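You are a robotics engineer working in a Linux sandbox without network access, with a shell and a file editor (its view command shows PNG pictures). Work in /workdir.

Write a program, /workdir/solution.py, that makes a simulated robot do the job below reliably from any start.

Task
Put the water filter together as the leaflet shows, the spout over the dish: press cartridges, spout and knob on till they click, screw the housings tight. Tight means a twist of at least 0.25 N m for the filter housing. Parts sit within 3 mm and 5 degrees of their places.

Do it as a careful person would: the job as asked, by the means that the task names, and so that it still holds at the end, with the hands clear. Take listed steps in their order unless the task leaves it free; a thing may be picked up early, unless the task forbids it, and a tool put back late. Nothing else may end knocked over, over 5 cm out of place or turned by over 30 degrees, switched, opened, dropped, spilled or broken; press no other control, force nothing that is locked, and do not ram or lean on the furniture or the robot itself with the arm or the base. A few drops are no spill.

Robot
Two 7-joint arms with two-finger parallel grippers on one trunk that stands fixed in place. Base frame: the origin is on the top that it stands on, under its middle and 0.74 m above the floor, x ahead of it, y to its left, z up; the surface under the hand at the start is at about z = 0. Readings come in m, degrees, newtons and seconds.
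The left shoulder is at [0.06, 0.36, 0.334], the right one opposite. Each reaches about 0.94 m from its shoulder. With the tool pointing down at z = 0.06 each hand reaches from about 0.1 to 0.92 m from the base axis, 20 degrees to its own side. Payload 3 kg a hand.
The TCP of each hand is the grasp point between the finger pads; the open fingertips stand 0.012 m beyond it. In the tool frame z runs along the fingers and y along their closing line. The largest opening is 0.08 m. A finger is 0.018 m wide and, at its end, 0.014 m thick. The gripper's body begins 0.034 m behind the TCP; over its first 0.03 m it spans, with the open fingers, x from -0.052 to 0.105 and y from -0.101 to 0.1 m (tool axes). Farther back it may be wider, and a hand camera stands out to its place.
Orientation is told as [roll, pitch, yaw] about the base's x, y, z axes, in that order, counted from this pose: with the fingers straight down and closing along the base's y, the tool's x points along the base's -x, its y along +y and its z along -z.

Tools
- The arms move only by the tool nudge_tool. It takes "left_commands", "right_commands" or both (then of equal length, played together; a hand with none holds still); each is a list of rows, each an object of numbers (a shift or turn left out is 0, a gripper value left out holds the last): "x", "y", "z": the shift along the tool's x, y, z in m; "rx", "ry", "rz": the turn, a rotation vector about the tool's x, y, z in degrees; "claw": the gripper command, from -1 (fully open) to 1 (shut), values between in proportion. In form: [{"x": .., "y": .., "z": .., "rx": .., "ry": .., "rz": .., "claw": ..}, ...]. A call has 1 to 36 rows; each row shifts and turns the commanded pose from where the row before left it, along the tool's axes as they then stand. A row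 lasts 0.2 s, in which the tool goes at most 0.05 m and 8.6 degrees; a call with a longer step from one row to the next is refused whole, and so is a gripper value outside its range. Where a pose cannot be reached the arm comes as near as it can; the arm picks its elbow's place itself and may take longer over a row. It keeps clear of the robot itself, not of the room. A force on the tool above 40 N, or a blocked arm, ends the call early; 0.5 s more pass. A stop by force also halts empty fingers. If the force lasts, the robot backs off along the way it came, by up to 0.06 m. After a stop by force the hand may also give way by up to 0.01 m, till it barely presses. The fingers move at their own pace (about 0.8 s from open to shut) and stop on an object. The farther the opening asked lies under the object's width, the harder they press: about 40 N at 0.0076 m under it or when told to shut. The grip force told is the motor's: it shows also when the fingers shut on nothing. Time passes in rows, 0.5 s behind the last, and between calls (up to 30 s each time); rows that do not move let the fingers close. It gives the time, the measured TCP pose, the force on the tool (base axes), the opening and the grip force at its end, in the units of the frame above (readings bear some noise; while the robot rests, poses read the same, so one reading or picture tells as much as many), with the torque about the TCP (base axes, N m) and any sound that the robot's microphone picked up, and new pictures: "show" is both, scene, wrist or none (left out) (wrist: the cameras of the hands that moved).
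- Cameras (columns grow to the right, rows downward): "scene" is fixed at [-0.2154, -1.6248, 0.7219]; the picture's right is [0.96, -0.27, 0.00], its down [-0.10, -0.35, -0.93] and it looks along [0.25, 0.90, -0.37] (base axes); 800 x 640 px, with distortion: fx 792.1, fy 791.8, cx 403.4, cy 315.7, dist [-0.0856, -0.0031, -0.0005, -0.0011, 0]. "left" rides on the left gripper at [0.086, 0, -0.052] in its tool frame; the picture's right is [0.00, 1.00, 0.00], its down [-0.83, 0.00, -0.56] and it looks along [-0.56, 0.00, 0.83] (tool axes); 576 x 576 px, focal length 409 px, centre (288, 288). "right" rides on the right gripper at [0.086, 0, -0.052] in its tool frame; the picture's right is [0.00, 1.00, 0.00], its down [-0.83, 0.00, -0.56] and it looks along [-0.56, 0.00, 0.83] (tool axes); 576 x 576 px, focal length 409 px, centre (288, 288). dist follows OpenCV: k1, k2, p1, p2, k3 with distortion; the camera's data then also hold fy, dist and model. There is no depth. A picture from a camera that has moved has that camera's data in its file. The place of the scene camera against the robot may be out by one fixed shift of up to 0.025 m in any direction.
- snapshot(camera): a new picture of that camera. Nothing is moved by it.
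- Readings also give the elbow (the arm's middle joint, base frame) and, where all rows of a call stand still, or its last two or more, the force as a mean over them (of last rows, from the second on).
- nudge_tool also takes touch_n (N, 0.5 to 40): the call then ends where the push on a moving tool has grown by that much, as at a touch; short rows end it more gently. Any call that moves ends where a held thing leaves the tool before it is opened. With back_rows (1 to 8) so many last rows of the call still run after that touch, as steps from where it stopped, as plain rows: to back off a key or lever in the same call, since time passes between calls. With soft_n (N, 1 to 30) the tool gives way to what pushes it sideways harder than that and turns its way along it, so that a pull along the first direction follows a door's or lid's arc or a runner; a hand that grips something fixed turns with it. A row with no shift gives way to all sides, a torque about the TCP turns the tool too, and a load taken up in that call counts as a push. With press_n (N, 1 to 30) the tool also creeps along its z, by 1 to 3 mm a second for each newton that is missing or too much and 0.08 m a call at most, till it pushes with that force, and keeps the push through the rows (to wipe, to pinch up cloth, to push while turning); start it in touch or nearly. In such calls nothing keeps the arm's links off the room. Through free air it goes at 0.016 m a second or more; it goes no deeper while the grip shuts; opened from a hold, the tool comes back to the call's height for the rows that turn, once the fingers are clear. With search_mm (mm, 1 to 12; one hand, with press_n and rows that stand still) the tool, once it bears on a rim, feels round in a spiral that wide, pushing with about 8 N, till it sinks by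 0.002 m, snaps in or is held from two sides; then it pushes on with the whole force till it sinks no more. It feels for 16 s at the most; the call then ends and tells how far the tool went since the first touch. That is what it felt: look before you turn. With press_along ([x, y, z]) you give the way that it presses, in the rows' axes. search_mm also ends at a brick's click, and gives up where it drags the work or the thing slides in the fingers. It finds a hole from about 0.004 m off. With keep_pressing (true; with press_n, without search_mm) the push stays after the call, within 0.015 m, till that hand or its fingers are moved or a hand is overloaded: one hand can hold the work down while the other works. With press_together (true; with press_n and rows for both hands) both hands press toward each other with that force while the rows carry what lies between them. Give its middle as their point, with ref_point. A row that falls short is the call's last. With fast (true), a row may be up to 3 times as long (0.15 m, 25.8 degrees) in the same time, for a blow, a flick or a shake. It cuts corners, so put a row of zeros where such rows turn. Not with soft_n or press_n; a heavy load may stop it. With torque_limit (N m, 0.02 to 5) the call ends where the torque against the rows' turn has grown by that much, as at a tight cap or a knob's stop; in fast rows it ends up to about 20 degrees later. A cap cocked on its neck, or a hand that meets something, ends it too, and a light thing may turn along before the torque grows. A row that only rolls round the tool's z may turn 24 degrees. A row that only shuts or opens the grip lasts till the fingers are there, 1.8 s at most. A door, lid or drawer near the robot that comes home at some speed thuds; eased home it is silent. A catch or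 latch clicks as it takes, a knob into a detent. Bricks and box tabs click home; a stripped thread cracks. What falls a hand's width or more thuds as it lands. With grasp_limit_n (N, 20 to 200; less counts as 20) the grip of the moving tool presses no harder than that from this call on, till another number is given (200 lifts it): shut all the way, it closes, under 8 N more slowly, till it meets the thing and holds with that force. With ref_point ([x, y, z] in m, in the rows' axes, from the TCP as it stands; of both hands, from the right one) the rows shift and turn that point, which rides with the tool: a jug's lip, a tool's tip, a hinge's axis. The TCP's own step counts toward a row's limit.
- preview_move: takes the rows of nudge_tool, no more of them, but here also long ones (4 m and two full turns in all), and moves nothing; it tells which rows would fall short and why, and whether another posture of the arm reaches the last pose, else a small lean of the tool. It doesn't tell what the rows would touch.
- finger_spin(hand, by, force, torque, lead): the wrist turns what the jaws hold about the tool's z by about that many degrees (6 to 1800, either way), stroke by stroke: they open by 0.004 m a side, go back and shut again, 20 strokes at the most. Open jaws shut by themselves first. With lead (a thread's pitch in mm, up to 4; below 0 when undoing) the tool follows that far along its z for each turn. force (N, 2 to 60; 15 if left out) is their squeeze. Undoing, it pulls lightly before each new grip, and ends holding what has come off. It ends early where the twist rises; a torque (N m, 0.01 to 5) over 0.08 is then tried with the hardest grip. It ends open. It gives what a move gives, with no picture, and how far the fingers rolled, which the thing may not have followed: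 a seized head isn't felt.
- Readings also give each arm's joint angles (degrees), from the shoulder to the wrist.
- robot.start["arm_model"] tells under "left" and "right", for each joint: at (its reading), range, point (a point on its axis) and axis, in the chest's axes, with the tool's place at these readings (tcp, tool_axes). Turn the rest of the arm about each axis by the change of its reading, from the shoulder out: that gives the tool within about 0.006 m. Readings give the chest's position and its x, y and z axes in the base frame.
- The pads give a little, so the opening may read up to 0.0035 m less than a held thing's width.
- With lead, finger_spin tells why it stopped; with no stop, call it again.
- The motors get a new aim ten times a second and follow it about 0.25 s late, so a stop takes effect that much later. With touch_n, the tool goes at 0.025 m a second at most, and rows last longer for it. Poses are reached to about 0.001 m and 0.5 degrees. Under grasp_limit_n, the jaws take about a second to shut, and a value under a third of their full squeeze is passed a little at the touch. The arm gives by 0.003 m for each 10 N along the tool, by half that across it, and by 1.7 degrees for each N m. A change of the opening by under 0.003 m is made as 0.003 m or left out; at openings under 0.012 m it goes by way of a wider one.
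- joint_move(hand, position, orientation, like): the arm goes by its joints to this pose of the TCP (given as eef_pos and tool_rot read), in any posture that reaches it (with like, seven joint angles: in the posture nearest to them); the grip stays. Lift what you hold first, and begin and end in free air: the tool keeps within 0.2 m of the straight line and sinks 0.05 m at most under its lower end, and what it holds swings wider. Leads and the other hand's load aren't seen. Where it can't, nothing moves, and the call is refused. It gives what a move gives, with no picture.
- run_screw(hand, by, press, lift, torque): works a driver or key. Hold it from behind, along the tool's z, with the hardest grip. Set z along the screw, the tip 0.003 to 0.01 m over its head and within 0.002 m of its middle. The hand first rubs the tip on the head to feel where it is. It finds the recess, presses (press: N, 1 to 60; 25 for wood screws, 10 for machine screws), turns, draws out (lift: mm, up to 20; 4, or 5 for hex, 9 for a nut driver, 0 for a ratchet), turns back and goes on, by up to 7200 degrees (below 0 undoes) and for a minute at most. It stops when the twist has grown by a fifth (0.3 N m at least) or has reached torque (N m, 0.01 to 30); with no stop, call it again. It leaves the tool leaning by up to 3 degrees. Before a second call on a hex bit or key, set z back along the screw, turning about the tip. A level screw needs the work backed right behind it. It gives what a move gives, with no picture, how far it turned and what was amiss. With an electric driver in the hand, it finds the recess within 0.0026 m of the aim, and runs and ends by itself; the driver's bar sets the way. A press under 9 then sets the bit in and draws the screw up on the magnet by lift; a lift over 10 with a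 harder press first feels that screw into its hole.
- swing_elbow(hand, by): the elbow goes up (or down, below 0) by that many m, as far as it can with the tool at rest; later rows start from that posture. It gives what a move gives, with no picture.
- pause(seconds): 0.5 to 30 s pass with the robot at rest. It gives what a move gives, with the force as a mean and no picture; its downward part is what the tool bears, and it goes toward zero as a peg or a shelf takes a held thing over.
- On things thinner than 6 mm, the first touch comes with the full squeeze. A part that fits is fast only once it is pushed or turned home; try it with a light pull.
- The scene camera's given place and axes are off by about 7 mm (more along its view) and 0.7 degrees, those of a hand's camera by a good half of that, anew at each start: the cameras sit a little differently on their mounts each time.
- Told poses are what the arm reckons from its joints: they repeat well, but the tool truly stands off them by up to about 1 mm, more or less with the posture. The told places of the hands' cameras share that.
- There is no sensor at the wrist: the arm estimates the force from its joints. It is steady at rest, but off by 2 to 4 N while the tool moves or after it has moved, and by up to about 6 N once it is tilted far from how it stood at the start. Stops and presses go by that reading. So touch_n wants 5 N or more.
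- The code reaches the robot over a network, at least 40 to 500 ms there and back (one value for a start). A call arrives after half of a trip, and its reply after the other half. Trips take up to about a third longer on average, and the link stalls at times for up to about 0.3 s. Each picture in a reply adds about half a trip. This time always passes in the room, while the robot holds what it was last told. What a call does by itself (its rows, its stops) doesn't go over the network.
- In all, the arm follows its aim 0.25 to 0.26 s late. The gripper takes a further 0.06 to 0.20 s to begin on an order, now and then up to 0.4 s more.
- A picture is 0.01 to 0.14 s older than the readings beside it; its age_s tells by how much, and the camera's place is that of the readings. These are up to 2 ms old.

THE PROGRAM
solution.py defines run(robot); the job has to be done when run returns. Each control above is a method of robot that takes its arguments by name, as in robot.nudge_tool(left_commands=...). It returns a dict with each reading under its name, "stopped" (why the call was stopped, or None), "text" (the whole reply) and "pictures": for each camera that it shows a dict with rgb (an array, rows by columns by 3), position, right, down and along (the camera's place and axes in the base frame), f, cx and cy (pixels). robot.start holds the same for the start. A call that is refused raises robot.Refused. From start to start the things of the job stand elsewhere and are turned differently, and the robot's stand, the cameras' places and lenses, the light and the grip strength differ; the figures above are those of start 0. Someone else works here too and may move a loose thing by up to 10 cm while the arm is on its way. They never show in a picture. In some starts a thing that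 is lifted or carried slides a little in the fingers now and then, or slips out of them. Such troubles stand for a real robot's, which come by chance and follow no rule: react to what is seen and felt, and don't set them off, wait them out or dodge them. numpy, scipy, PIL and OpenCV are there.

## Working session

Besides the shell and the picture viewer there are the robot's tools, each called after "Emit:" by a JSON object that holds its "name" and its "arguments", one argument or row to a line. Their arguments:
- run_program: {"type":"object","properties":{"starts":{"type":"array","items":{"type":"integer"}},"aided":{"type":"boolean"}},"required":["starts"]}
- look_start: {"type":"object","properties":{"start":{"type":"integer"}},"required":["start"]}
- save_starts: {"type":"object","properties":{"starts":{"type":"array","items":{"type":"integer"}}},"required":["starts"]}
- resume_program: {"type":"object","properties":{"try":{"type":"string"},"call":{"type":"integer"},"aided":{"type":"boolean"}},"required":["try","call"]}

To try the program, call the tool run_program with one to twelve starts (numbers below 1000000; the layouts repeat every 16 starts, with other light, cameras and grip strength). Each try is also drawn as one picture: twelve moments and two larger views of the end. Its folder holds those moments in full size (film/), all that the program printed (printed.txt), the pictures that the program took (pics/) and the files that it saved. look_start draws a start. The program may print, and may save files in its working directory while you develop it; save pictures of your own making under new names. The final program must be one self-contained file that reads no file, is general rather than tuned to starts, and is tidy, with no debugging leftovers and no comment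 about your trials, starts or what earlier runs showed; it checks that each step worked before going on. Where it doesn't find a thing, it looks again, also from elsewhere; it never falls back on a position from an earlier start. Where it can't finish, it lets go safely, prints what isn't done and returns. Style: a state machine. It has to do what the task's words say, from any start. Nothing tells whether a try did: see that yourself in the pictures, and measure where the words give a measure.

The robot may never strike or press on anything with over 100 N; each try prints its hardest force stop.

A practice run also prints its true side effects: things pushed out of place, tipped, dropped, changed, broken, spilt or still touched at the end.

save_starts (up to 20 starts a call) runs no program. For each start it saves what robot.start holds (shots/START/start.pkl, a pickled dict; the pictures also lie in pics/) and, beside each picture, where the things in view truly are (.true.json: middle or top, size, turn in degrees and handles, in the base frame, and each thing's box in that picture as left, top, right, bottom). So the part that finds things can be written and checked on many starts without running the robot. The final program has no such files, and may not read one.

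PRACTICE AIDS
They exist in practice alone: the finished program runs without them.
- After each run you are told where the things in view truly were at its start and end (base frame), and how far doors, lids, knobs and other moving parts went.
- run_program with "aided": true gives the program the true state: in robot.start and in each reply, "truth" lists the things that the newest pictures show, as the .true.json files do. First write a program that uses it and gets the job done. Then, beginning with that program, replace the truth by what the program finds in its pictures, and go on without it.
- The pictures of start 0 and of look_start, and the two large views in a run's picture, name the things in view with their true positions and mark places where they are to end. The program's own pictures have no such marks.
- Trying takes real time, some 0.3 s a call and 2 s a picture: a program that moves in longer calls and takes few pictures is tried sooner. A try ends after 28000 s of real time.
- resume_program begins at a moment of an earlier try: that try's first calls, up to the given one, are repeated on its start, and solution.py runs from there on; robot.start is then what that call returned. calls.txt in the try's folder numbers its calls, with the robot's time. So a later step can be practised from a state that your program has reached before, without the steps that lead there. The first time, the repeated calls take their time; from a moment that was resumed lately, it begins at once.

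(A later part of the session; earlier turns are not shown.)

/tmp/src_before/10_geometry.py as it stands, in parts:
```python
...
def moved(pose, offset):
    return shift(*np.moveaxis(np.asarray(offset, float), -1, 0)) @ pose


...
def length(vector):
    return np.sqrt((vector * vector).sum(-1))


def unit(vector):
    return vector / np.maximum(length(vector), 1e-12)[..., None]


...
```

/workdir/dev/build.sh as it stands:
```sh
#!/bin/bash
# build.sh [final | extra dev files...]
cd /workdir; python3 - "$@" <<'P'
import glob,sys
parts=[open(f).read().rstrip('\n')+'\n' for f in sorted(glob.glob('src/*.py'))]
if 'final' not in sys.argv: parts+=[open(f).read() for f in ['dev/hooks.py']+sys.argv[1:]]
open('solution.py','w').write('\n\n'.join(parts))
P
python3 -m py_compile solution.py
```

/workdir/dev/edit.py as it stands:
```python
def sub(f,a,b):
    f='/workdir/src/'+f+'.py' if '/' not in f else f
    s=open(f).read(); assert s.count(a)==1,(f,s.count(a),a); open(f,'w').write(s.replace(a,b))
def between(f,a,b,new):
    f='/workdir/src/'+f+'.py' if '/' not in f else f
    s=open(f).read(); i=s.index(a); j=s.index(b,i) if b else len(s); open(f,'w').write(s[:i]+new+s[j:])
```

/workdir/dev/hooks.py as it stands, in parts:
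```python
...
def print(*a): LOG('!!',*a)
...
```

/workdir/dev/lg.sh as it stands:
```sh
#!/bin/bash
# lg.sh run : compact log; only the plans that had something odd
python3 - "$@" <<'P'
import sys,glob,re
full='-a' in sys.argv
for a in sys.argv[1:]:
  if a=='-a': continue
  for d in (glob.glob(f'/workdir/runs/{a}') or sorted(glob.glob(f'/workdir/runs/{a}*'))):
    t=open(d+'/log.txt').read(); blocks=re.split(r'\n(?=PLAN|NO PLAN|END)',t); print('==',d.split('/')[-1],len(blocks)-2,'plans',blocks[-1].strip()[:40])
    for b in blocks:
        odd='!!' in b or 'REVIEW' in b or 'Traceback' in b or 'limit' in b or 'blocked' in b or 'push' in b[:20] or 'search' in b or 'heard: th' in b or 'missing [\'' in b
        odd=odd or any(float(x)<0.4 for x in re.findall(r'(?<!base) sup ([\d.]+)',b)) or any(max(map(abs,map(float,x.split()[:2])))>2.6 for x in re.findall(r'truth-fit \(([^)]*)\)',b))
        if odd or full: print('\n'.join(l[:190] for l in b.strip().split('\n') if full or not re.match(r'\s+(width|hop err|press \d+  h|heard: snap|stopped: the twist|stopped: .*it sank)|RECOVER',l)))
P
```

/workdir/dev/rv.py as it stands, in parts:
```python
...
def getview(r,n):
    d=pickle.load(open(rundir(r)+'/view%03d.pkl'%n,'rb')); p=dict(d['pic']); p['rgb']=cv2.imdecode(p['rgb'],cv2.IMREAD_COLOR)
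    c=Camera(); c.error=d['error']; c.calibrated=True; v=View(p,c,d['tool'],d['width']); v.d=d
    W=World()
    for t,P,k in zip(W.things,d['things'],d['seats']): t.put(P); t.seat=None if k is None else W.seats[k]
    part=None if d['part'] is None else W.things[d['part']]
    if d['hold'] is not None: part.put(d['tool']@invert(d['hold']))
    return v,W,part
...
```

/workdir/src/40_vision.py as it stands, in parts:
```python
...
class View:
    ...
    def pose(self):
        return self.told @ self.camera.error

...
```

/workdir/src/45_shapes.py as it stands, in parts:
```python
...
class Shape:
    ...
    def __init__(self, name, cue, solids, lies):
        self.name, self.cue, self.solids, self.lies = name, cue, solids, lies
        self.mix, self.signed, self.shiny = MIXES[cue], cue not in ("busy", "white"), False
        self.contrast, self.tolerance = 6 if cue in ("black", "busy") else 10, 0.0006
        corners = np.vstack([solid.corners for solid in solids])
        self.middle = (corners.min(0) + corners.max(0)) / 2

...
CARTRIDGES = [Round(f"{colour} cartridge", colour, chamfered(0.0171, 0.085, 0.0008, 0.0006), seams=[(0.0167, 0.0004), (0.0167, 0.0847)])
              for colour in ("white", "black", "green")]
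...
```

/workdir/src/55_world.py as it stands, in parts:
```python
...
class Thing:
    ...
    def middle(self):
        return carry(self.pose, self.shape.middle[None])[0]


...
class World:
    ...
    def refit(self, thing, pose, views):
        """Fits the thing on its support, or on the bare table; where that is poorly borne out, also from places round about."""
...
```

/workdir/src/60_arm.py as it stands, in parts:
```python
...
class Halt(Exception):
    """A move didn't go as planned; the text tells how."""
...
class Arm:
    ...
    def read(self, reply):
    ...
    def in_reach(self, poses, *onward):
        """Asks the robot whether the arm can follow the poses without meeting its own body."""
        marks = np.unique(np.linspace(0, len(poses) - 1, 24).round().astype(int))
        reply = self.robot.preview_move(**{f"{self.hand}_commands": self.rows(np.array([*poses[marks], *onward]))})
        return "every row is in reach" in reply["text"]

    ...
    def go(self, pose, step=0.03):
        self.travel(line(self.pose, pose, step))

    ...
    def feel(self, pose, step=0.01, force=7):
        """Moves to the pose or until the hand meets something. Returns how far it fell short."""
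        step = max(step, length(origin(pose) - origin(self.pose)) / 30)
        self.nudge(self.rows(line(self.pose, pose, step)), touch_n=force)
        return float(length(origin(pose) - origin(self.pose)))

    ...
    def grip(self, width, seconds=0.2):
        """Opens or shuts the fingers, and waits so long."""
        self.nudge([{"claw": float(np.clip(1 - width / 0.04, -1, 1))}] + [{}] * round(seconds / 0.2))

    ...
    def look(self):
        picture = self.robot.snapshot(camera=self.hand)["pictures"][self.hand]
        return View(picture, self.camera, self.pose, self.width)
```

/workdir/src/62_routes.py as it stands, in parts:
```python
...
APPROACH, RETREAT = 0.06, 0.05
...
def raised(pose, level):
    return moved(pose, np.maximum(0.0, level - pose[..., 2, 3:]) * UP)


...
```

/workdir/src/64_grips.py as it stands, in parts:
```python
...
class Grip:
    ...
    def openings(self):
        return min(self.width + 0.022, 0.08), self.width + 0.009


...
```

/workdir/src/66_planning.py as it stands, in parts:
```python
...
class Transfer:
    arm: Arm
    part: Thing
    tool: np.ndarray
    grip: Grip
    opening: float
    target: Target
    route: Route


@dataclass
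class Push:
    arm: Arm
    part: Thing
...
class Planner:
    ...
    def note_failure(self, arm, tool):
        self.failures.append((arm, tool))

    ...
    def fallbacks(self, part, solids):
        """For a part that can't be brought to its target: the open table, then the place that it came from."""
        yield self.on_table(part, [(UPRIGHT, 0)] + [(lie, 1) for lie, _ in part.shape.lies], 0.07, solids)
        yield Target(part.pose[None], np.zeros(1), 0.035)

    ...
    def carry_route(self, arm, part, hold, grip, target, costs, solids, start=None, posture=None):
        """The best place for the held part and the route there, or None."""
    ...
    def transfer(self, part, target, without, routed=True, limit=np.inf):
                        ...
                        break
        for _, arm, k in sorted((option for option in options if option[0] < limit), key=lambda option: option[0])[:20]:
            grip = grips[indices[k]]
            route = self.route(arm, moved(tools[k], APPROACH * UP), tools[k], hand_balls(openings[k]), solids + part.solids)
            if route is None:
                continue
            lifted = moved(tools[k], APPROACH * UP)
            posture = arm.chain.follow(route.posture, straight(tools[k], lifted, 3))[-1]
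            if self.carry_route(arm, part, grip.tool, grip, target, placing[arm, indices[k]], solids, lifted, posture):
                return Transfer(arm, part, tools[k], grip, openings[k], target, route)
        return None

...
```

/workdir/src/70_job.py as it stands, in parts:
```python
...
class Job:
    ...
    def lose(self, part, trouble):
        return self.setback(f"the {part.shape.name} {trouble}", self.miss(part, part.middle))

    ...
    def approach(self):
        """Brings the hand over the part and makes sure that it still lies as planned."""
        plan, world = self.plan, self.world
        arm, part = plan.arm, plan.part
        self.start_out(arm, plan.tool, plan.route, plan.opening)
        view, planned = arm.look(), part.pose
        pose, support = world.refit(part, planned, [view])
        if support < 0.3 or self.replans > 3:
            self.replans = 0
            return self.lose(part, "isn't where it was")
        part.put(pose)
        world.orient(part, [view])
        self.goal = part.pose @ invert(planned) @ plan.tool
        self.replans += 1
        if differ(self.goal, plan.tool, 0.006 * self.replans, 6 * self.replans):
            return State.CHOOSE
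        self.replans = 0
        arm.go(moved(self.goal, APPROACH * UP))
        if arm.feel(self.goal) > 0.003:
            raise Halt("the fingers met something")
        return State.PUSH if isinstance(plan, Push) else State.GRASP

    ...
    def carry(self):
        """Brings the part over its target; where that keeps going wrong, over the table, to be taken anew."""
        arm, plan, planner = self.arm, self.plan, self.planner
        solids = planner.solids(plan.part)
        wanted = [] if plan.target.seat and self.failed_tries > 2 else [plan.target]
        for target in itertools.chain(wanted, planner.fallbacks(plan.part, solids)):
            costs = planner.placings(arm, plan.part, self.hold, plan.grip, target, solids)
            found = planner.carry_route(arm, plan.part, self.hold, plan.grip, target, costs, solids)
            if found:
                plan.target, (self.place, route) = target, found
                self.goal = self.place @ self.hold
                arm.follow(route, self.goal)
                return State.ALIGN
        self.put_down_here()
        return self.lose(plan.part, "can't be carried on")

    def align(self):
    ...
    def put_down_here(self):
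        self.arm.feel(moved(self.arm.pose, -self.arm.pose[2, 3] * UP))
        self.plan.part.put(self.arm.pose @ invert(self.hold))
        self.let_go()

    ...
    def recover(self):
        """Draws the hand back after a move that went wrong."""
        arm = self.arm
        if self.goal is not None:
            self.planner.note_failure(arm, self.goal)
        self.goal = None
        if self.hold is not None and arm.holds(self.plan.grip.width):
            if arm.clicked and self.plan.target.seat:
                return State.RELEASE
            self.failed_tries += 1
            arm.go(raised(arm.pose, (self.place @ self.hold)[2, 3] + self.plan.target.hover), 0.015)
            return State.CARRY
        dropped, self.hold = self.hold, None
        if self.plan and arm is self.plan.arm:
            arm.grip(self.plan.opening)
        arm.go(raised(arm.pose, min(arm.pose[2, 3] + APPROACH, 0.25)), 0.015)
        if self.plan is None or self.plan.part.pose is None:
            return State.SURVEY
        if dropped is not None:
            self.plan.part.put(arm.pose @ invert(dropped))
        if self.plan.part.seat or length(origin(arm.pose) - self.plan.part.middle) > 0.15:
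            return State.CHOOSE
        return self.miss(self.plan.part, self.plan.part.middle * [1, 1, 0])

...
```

```bash
cd /workdir && python3 - <<'P'
import sys; sys.path.insert(0,'dev')
from edit import *
sub('src/66_planning.py','''    target: Target
    route: Route


@dataclass
class Push:''','''    target: Target
    route: Route
    onward: Route


@dataclass
class Push:''')
sub('src/66_planning.py','''            if self.carry_route(arm, part, grip.tool, grip, target, placing[arm, indices[k]], solids, lifted, posture):
                return Transfer(arm, part, tools[k], grip, openings[k], target, route)
''','''            found = self.carry_route(arm, part, grip.tool, grip, target, placing[arm, indices[k]], solids, lifted, posture)
            if found:
                return Transfer(arm, part, tools[k], grip, openings[k], target, route, found[1])
''')
sub('src/70_job.py','''        view, planned = arm.look(), part.pose
''','''        if isinstance(plan, Transfer) and not arm.in_reach(plan.onward.legs[0]):
            raise Halt("the way on is out of reach")
        view, planned = arm.look(), part.pose
''')
sub('src/70_job.py','''        for target in itertools.chain(wanted, planner.fallbacks(plan.part, solids)):
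            costs''','''        for target in itertools.chain(wanted, planner.fallbacks(plan.part, solids)) if self.failed_tries < 6 else ():
            costs''')
sub('src/70_job.py','''        self.put_down_here()
        return self.lose(plan.part, "can't be carried on")
''','''        planner.note_failure(arm, plan.tool)
        self.put_down_here()
        return self.lose(plan.part, "can't be carried on")
''')
sub('src/70_job.py','''            arm.go(raised(arm.pose, (self.place @ self.hold)[2, 3] + self.plan.target.hover), 0.015)
''','''            arm.feel(raised(arm.pose, (self.place @ self.hold)[2, 3] + self.plan.target.hover), force=30)
''')
sub('src/70_job.py','''        arm.go(raised(arm.pose, min(arm.pose[2, 3] + APPROACH, 0.25)), 0.015)
''','''        arm.feel(raised(arm.pose, min(arm.pose[2, 3] + APPROACH, 0.25)), force=30)
''')
P
grep -n "Transfer(" -r src dev/*.py | head; dev/build.sh; python3 dev/rv.py 032_start55 47 37 56; for r in 53 56 58 60 61 63; do bash dev/lg.sh 032_start$r | grep -B3 '!! Setback' | grep -v seatfit| cut -c1-150; done
```

```text
src/66_planning.py:338:                return Transfer(arm, part, tools[k], grip, openings[k], target, route, found[1])
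   v73 appro d(-0.8 -1.4 -0.0) turn 0 sup 0.86 truth-fit (0.4 -0.3 0.0)
   stopped: stopped in row 8 (left hand): the held thing left the tool; the commanded pose is now the measured one
   heard: thud
!! Setback: stopped in row 8 (left hand): the held thing left the tool; the commanded pose is now the measured one
   v25 fit base d(0.5 -0.5 0.5) rot[0 0 0] sup 0.90 
   feel off (0.6 -0.2 0.4)
   v26 check d(1.1 -0.5 12.2) turn 10 sup 0.98 truth-fit (-1.4 0.3 -1.2)
!! Setback: the seal ring isn't on its seat
--
   v46 check d(0.9 -0.7 -0.0) turn 0 sup 0.91 truth-fit (0.1 0.5 0.5)
PLAN 1039s left dish at [ 0.109 -0.246  0.01 ] grip z27 tilt 58 -> up
   preview 1 of 25 left hand would fall short: row 24, 25 (row 24: the arm would meet the robot's body; short by 0.005 m and 0.0 degrees; another post
!! Setback: the way is out of reach
--
   v75 appro d(-0.5 0.1 0.0) turn 0 sup 0.93 truth-fit (0.3 0.6 0.0)
   v76 fit dish d(-4.5 0.9 -0.8) rot[ 0 -1  0] sup 0.27 truth-fit (1.4 0.8 4.8)
   v76 fit dish d(-1.3 -0.2 1.1) rot[0 1 0] sup 0.48 truth-fit (0.5 -11.6 3.0)
!! Setback: the dish has slid in the fingers
PLAN 210s left seal ring at [ 0.128 -0.117  0.004] grip z16 tilt 0 -> seat
   v27 appro d(0.6 0.2 0.0) turn 0 sup 0.89 truth-fit (-0.4 -1.1 -0.0)
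   stopped: stopped in row 6 (left hand): the held thing left the tool; the commanded pose is now the measured one
!! Setback: stopped in row 6 (left hand): the held thing left the tool; the commanded pose is now the measured one
--
PLAN 1074s right housing at [0.192 0.052 0.028] grip z82 tilt 60 -> up
   v84 appro d(-0.1 -0.0 -0.0) turn 0 sup 0.67 truth-fit (-0.2 -0.5 -0.2)
   stopped: stopped in row 5 (right hand): the held thing left the tool; the commanded pose is now the measured one
!! Setback: stopped in row 5 (right hand): the held thing left the tool; the commanded pose is now the measured one
   v35 check d(-0.5 0.5 -0.0) turn 0 sup 0.76 truth-fit (-1.5 0.4 0.5)
PLAN 636s right housing at [0.39  0.25  0.049] grip z92 tilt 0 -> seat
   v57 appro d(-0.8 7.4 0.0) turn 0 sup 0.01 truth-fit (64.3 48.4 0.0)
!! Setback: the housing isn't where it was
== 032_start61 27 plans END clock 1502 real 1695
PLAN 184s left seal ring at [0.507 0.212 0.004] grip z16 tilt 0 -> seat
   v24 appro d(0.3 -0.3 0.0) turn 0 sup 0.93 truth-fit (-0.2 -0.5 -0.0)
!! Setback: the seal ring isn't in the fingers
--
   v30 fit seal  d(-1.3 -0.2 0.1) rot[1 0 0] sup 0.95 truth-fit (-1.4 0.1 0.9)
   feel off (0.1 -0.2 1.3)
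   v31 check d(-0.0 0.3 5.1) turn 9 sup 0.95 truth-fit (0.3 -0.8 -1.1)
!! Setback: the seal ring isn't on its seat
--
   v39 appro d(0.2 0.4 -0.0) turn 0 sup 0.79 truth-fit (-0.5 -1.3 -0.1)
   stopped: stopped in row 6 (left hand): the held thing left the tool; the commanded pose is now the measured one
   heard: thud
!! Setback: stopped in row 6 (left hand): the held thing left the tool; the commanded pose is now the measured one
--
PLAN 1084s left housing at [0.432 0.523 0.028] grip z82 tilt 48 -> up
   v80 appro d(0.4 -0.5 0.0) turn 0 sup 0.90 truth-fit (-0.1 0.3 -0.2)
   stopped: stopped in row 5 (left hand): the held thing left the tool; the commanded pose is now the measured one
!! Setback: stopped in row 5 (left hand): the held thing left the tool; the commanded pose is now the measured one
PLAN 290s right seal ring at [ 0.299 -0.076  0.004] grip z16 tilt 0 -> seat
   v30 appro d(0.4 -0.0 0.0) turn 0 sup 0.98 truth-fit (0.4 0.8 -0.0)
   stopped: stopped in row 6 (right hand): the held thing left the tool; the commanded pose is now the measured one
!! Setback: stopped in row 6 (right hand): the held thing left the tool; the commanded pose is now the measured one
--
   v36 fit seal  d(-0.7 0.1 -0.8) rot[ 1 -1  0] sup 0.95 truth-fit (-1.1 -0.1 -0.5)
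   feel off (-0.2 0.2 0.7)
   v37 check d(0.1 0.2 5.6) turn 8 sup 0.93 truth-fit (-0.0 0.1 -0.6)
!! Setback: the seal ring isn't on its seat
--
   v66 appro d(-0.5 -0.5 -0.0) turn 0 sup 0.79 truth-fit (0.2 0.0 -0.0)
   stopped: stopped in row 10 (left hand): the held thing left the tool; the commanded pose is now the measured one
   heard: thud
!! Setback: stopped in row 10 (left hand): the held thing left the tool; the commanded pose is now the measured one
```

View /workdir/v/a.png

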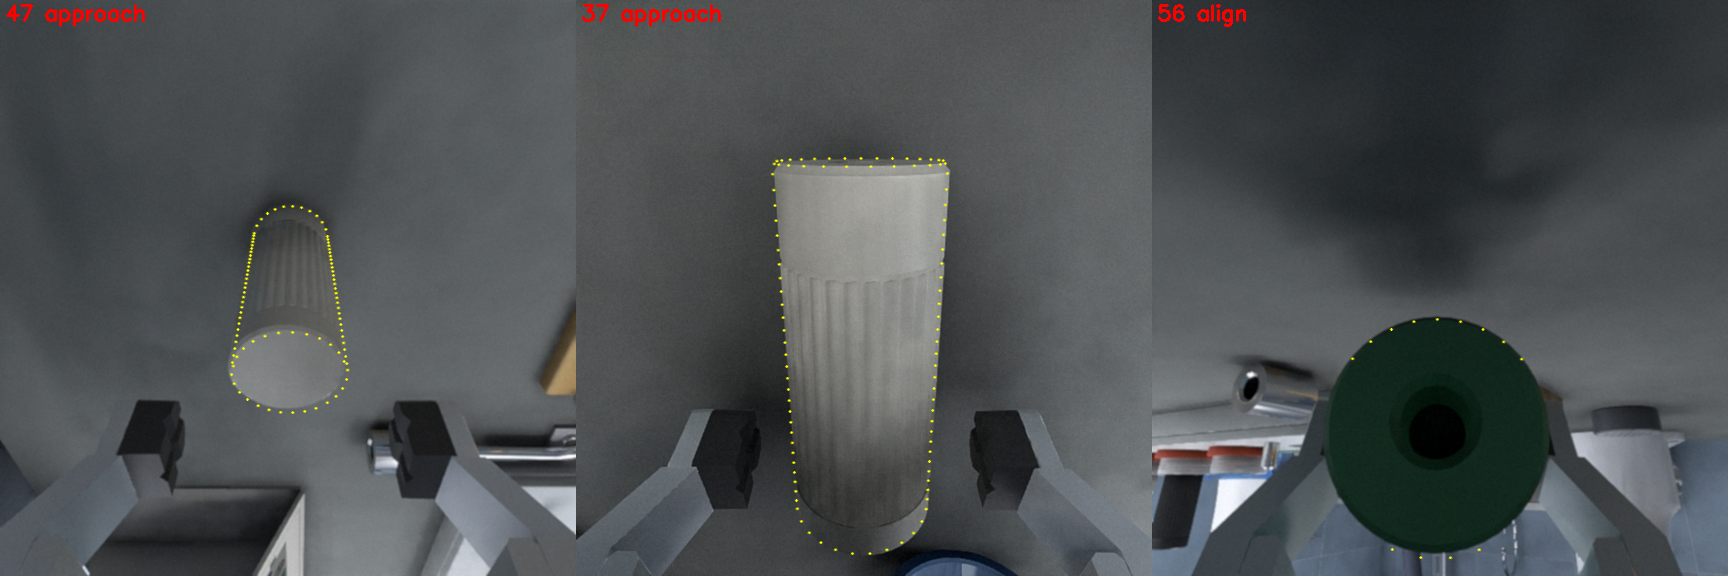

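```bash
cd /workdir && cat > /tmp/t.py <<'P'
import sys,os; sys.path.insert(0,'/workdir/dev')
from rv import *
import re
np.set_printoptions(suppress=True,precision=2,linewidth=200)
rows=[]
for d in sorted(glob.glob('/workdir/runs/0[23]*')):
    if not os.path.exists(d+'/log.txt'): continue
    r=os.path.basename(d); t=open(d+'/log.txt').read()
    for b in re.split(r'\n(?=PLAN)',t):
        if 'white cartridge' not in b.split('\n')[0]: continue
        for n in re.findall(r'v(\d+) (?:appro|check) d',b):
            try: v,W,part=getview(r,int(n))
            except Exception as e: continue
            if part is None or part.pose is None or part.shape is not CARTRIDGES[0]: continue
            out=[]
            for c in (10,6,4.5):
                part.shape.contrast=c
                p,s=W.refit(part,part.pose,[v])
                tr=min((length(np.array(t['centre'])-carry(p,part.shape.middle[None])[0]) for t in v.d['truth']),default=0) if v.d['truth'] else 0
                side=v.pose[:3,0]*[1,1,0]
                f=max(W.refit(part,moved(part.pose,k*unit(side)),[v])[1] for k in (0.055,-0.055))
                out+=[s,tr*1000,f]
            rows.append(out)
            if out[0]<0.5 or out[5]>0.28 or out[4]>3.5: print(r,n,v.d['state'],np.array(out))
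R=np.array(rows); print(len(R)); print(np.percentile(R,[0,5,50,95,100],axis=0))
P
time python3 /tmp/t.py
```

```text
023_start1 32 approach [ 0.   68.08  0.76  0.01 66.18  0.64  0.03 67.01  0.66]
025_start10 34 approach [0.89 0.17 0.53 0.89 0.17 0.56 0.89 0.17 0.54]
025_start8 33 approach [0.94 0.7  0.33 0.96 0.7  0.36 0.96 0.7  0.35]
027_start0 55 approach [0.49 1.19 0.04 0.64 1.15 0.07 0.66 1.16 0.09]
027_start11 41 approach [0.74 0.76 0.4  0.76 0.76 0.42 0.76 0.76 0.45]
027_start12 44 approach [1.   1.34 0.22 1.   1.34 0.33 1.   1.34 0.09]
031_start41 40 check [0.67 0.83 0.3  0.79 0.82 0.31 0.83 0.81 0.31]
032_start55 47 approach [0.29 1.01 0.01 0.44 1.09 0.03 0.54 1.1  0.03]
032_start56 34 approach [0.72 1.37 0.34 0.73 1.37 0.39 0.74 1.37 0.43]
032_start58 38 approach [0.93 0.61 0.14 0.93 0.61 0.29 0.93 0.61 0.3 ]
032_start59 39 approach [0.96 0.65 0.31 0.97 0.65 0.43 0.97 0.65 0.48]
180
[[ 0.    0.1   0.    0.01  0.1   0.    0.03  0.1   0.  ]
 [ 0.61  0.22  0.    0.69  0.22  0.    0.71  0.22  0.  ]
 [ 0.86  0.83  0.02  0.87  0.83  0.03  0.87  0.83  0.05]
 [ 1.    1.82  0.26  1.    1.82  0.26  1.    1.79  0.27]
 [ 1.   68.08  0.76  1.   66.18  0.64  1.   67.01  0.66]]
real	1m43.543s
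user	1m42.028s
sys	0m0.580s
```

```bash
cd /workdir && cat dev/ev.sh; (time bash dev/ev.sh > /tmp/ev_before.txt) 2>&1 | grep real; python3 - <<'P'
import sys; sys.path.insert(0,'dev')
from edit import *
sub('src/45_shapes.py','6 if cue in ("black", "busy") else 10','6 if cue in ("white", "black", "busy") else 10')
P
dev/build.sh; cut -c1-220 /tmp/ev_before.txt | head -40
```

```text
cd /workdir
(OMP_NUM_THREADS=1 python3 dev/evalvis.py 16 17 18 19 20 21 22 23 > /tmp/a.txt 2>&1 & OMP_NUM_THREADS=1 python3 dev/evalvis.py 24 25 26 27 28 29 30 31 > /tmp/b.txt 2>&1; wait); cat /tmp/a.txt /tmp/b.txt
real	2m33.627s
16 18s le 1.1 80|sp 1.7 89|ho 1.2 91 e1.7|ho 1.3 89 e5.3|ho 1.8 79 e1.8|kn 1.2 85 e5.4|wh 2.0 88 e2.3|bl 1.8 93 e5.1|gr 1.1 92 e1.7|di 1.9 77 e1.2|sp 1.6 68
17 14s le 1.7 76|sp 0.3 96|ho 1.1 86 e2.9|ho 0.2 85 e3.2|ho 1.3 88 e0.6|kn 0.5 85 e6.0|wh 0.7 94 e1.2|bl 0.6 90 e2.1|gr 0.5 80 e1.7|di 0.4 77 e2.6|sp 2.1 49
18 19s le 1.7 73|sp 1.2 89|ho 0.7 77 e4.2|ho 1.4 86 e0.6|ho 1.0 80 e3.5|kn 1.2 74 e2.9|wh 1.1 88 e1.2|bl 1.2 69 e4.0|gr 1.2 82 e3.1|di 1.6 68 e4.4|sp 1.0 42
19 19s le 1.5 82|sp 0.8 96|ho 1.7 88 e3.4|ho 0.7 89 e5.6|ho 1.1 90 e5.3|kn 1.2 85 e2.4|wh 1.5 92 e1.0|bl 1.3 93 e5.6|gr 0.6 93 e3.3|di 0.5 75 e2.2|sp 2.0 48
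20 17s le 1.7 79|sp 0.3 87|ho 0.8 85 e1.2|ho 1.4 89 e3.9|ho 1.5 87 e2.1|kn 1.0 83 e6.3|wh 1.2 90 e1.5|bl 1.1 93 e4.1|gr 1.0 93 e3.3|di 0.4 78 e2.8|sp 0.4 53
21 16s le 2.1 76|sp 1.0 95|ho 1.6 91 e0.6|ho 1.5 80 e1.7|ho 1.3 85 e0.7|kn 1.1 81 e3.9|wh 0.8 87 e1.0|bl 1.6 93 e1.5|gr 0.9 80 e1.2|di 1.5 70 e4.3|sp 3.1 46
22 17s le 1.5 82|sp 0.1 94|ho 0.9 92 e3.4|ho 0.4 93 e3.4|ho 0.2/1 85 e3.4|kn 0.5 80 e4.2|wh 0.7 97 e2.4|bl 0.4 98 e3.3|gr 0.6 97 e3.2|di 0.5 79 e4.7|sp 1.7 66
23 14s le 2.7 81|sp 1.7 94|ho 0.8 88 e5.8|ho 1.7 90 e4.9|ho 1.4 82 e2.2|kn 1.2 81 e6.0|wh 1.8 84 e2.8|bl 2.1 90 e2.2|gr 1.3 79 e2.2|di 0.9 73 e2.0|sp 3.1 45
24 15s le 0.8 82|sp 0.2 80|ho 0.6 93 e5.7|ho 0.4 87 e5.7|ho 0.6 95 e4.2|kn 0.3 84 e5.1|wh 0.5 90 e1.4|bl 0.5 82 e4.4|gr 0.5 92 e2.4|di 1.2 73 e2.4|sp 0.5 47
25 13s le 1.2 82|sp 0.2 98|ho 0.2 85 e6.3|ho 1.0 87 e1.2|ho 0.4 87 e4.1|kn 0.6 80 e1.1|wh 0.2 96 e2.7|bl 0.7 95 e3.2|gr 0.4 91 e3.9|di 0.1 78 e3.5|sp 2.0/-2 60
26 20s le 6.6 62|sp 0.7 99|ho 0.6 83 e5.0|ho 0.8 93 e2.8|ho 0.6 84 e1.7|kn 1.0 79 e3.5|wh 0.5 91 e1.1|bl 1.0 93 e3.3|gr 0.8 90 e4.3|di 0.3 67 e5.0|sp 0.6 41
27 12s le 1.3 82|sp 0.8 80|ho 0.8 93 e6.1|ho 0.7 93 e4.6|ho 0.4 91 e4.0|kn 0.8 81 e4.4|wh 0.6 92 e1.2|bl 0.9 96 e3.2|gr 0.7 95 e6.0|di 0.4 79 e3.7|sp 1.5 48
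28 14s le 1.5 80|sp 1.0 91|ho 1.2 92 e1.7|ho 0.1 86 e3.8|ho 0.1 81 e3.2|kn 0.8 91 e4.6|wh 1.0 95 e2.2|bl 0.2 94 e5.4|gr 0.6 95 e4.7|di 0.6 77 e3.3|sp 1.1 70
29 16s le 1.2 81|sp 0.7 88|ho 0.3 88 e2.9|ho 0.4 91 e5.0|ho 0.8 89 e0.6|kn 0.4 81 e4.3|wh 0.8 91 e0.1|bl 0.6 92 e1.2|gr 0.3 93 e0.7|di 1.1 75 e4.3|sp 2.0/-4 46
30 18s le 1.4 76|sp 1.1 92|ho 0.9 89 e5.9|ho 0.6 92 e3.5|ho 0.2 86 e5.0|kn 0.9 88 e6.3|wh 0.8 89 e2.5|bl 0.6 90 e4.5|gr 0.3 92 e3.0|di 1.1 76 e1.2|sp 1.4 42
31 15s le 2.0 72|sp 0.3 88|ho 0.3 92 e4.1|ho 0.9 93 e1.6|ho 0.1 95 e4.1|kn 0.5 81 e5.0|wh 0.4 91 e2.5|bl 0.9 89 e0.6|gr 0.8 94 e4.5|di 0.8 76 e2.1|sp 0.4 63
```

```bash
cd /workdir && bash dev/ev.sh > /tmp/ev_after.txt; cut -c1-220 /tmp/ev_after.txt | sed 's/|ho[^|]*//g' | head -40; awk 'length>120' src/*.py | wc -l; awk 'length>130' src/*.py | wc -l; python3 -c "import pyflakes" ; python3 -c "import black"; python3 -c "import pycodestyle"
```

```text
16 14s le 1.1 80|sp 1.7 89|kn 1.2 85 e5.4|wh 2.0 88 e2.3|bl 1.8 93 e5.1|gr 1.1 92 e1.7|di 1.9 77 e1.2|sp 1.6 68
17 11s le 1.7 76|sp 0.3 96|kn 0.5 85 e6.0|wh 0.7 94 e1.2|bl 0.6 90 e2.1|gr 0.5 80 e1.7|di 0.4 77 e2.6|sp 2.1 49
18 15s le 1.7 73|sp 1.2 89|kn 1.2 74 e2.9|wh 1.1 90 e1.2|bl 1.2 69 e4.0|gr 1.2 82 e3.1|di 1.6 68 e4.4|sp 1.0 42
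19 14s le 1.5 82|sp 0.8 96|kn 1.2 85 e2.4|wh 1.5 92 e1.0|bl 1.3 93 e5.6|gr 0.6 93 e3.3|di 0.5 75 e2.2|sp 2.0 48
20 13s le 1.7 79|sp 0.3 87|kn 1.0 83 e6.3|wh 1.2 90 e1.5|bl 1.1 93 e4.1|gr 1.0 93 e3.3|di 0.4 78 e2.8|sp 0.4 53
21 12s le 2.1 76|sp 1.0 95|kn 1.1 81 e3.9|wh 0.9 88 e1.0|bl 1.6 93 e1.5|gr 0.9 80 e1.2|di 1.5 70 e4.3|sp 3.1 46
22 14s le 1.5 82|sp 0.1 94|kn 0.5 80 e4.2|wh 0.7 97 e2.4|bl 0.4 98 e3.3|gr 0.6 97 e3.2|di 0.5 79 e4.7|sp 1.7 66
23 15s le 2.7 81|sp 1.7 94|kn 1.2 81 e6.0|wh 1.8 84 e2.8|bl 2.1 90 e2.2|gr 1.3 79 e2.2|di 0.9 73 e2.0|sp 3.1 45
24 12s le 0.8 82|sp 0.2 80|kn 0.3 84 e5.1|wh 0.5 90 e1.4|bl 0.5 82 e4.4|gr 0.5 92 e2.4|di 1.2 73 e2.4|sp 0.5 47
25 10s le 1.2 82|sp 0.2 98|kn 0.6 80 e1.1|wh 0.2 96 e2.7|bl 0.7 95 e3.2|gr 0.4 91 e3.9|di 0.1 78 e3.5|sp 2.0/-2 60
26 15s le 6.6 62|sp 0.7 99|kn 1.0 79 e3.5|wh 0.6 92 e1.1|bl 1.0 93 e3.3|gr 0.8 90 e4.3|di 0.3 67 e5.0|sp 0.6 41
27 10s le 1.3 82|sp 0.8 80|kn 0.8 81 e4.4|wh 0.6 92 e1.2|bl 0.9 96 e3.2|gr 0.7 95 e6.0|di 0.4 79 e3.7|sp 1.5 48
28 11s le 1.5 80|sp 1.0 91|kn 0.8 91 e4.6|wh 1.0 95 e2.2|bl 0.2 94 e5.4|gr 0.6 95 e4.7|di 0.6 77 e3.3|sp 1.1 70
29 13s le 1.2 81|sp 0.7 88|kn 0.4 81 e4.3|wh 0.8 92 e0.1|bl 0.6 92 e1.2|gr 0.3 93 e0.7|di 1.1 75 e4.3|sp 2.0/-4 46
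30 14s le 1.4 76|sp 1.1 92|kn 0.9 88 e6.3|wh 0.8 90 e2.5|bl 0.6 90 e4.5|gr 0.3 92 e3.0|di 1.1 76 e1.2|sp 1.4 42
31 13s le 2.0 72|sp 0.3 88|kn 0.5 81 e5.0|wh 0.4 92 e2.5|bl 0.9 89 e0.6|gr 0.8 94 e4.5|di 0.8 76 e2.1|sp 0.4 63
61
15Traceback (most recent call last):
  File "<string>", line 1, in <module>
    import pyflakes
ModuleNotFoundError: No module named 'pyflakes'
Traceback (most recent call last):
  File "<string>", line 1, in <module>
    import black
ModuleNotFoundError: No module named 'black'
Traceback (most recent call last):
  File "<string>", line 1, in <module>
    import pycodestyle
ModuleNotFoundError: No module named 'pycodestyle'
```

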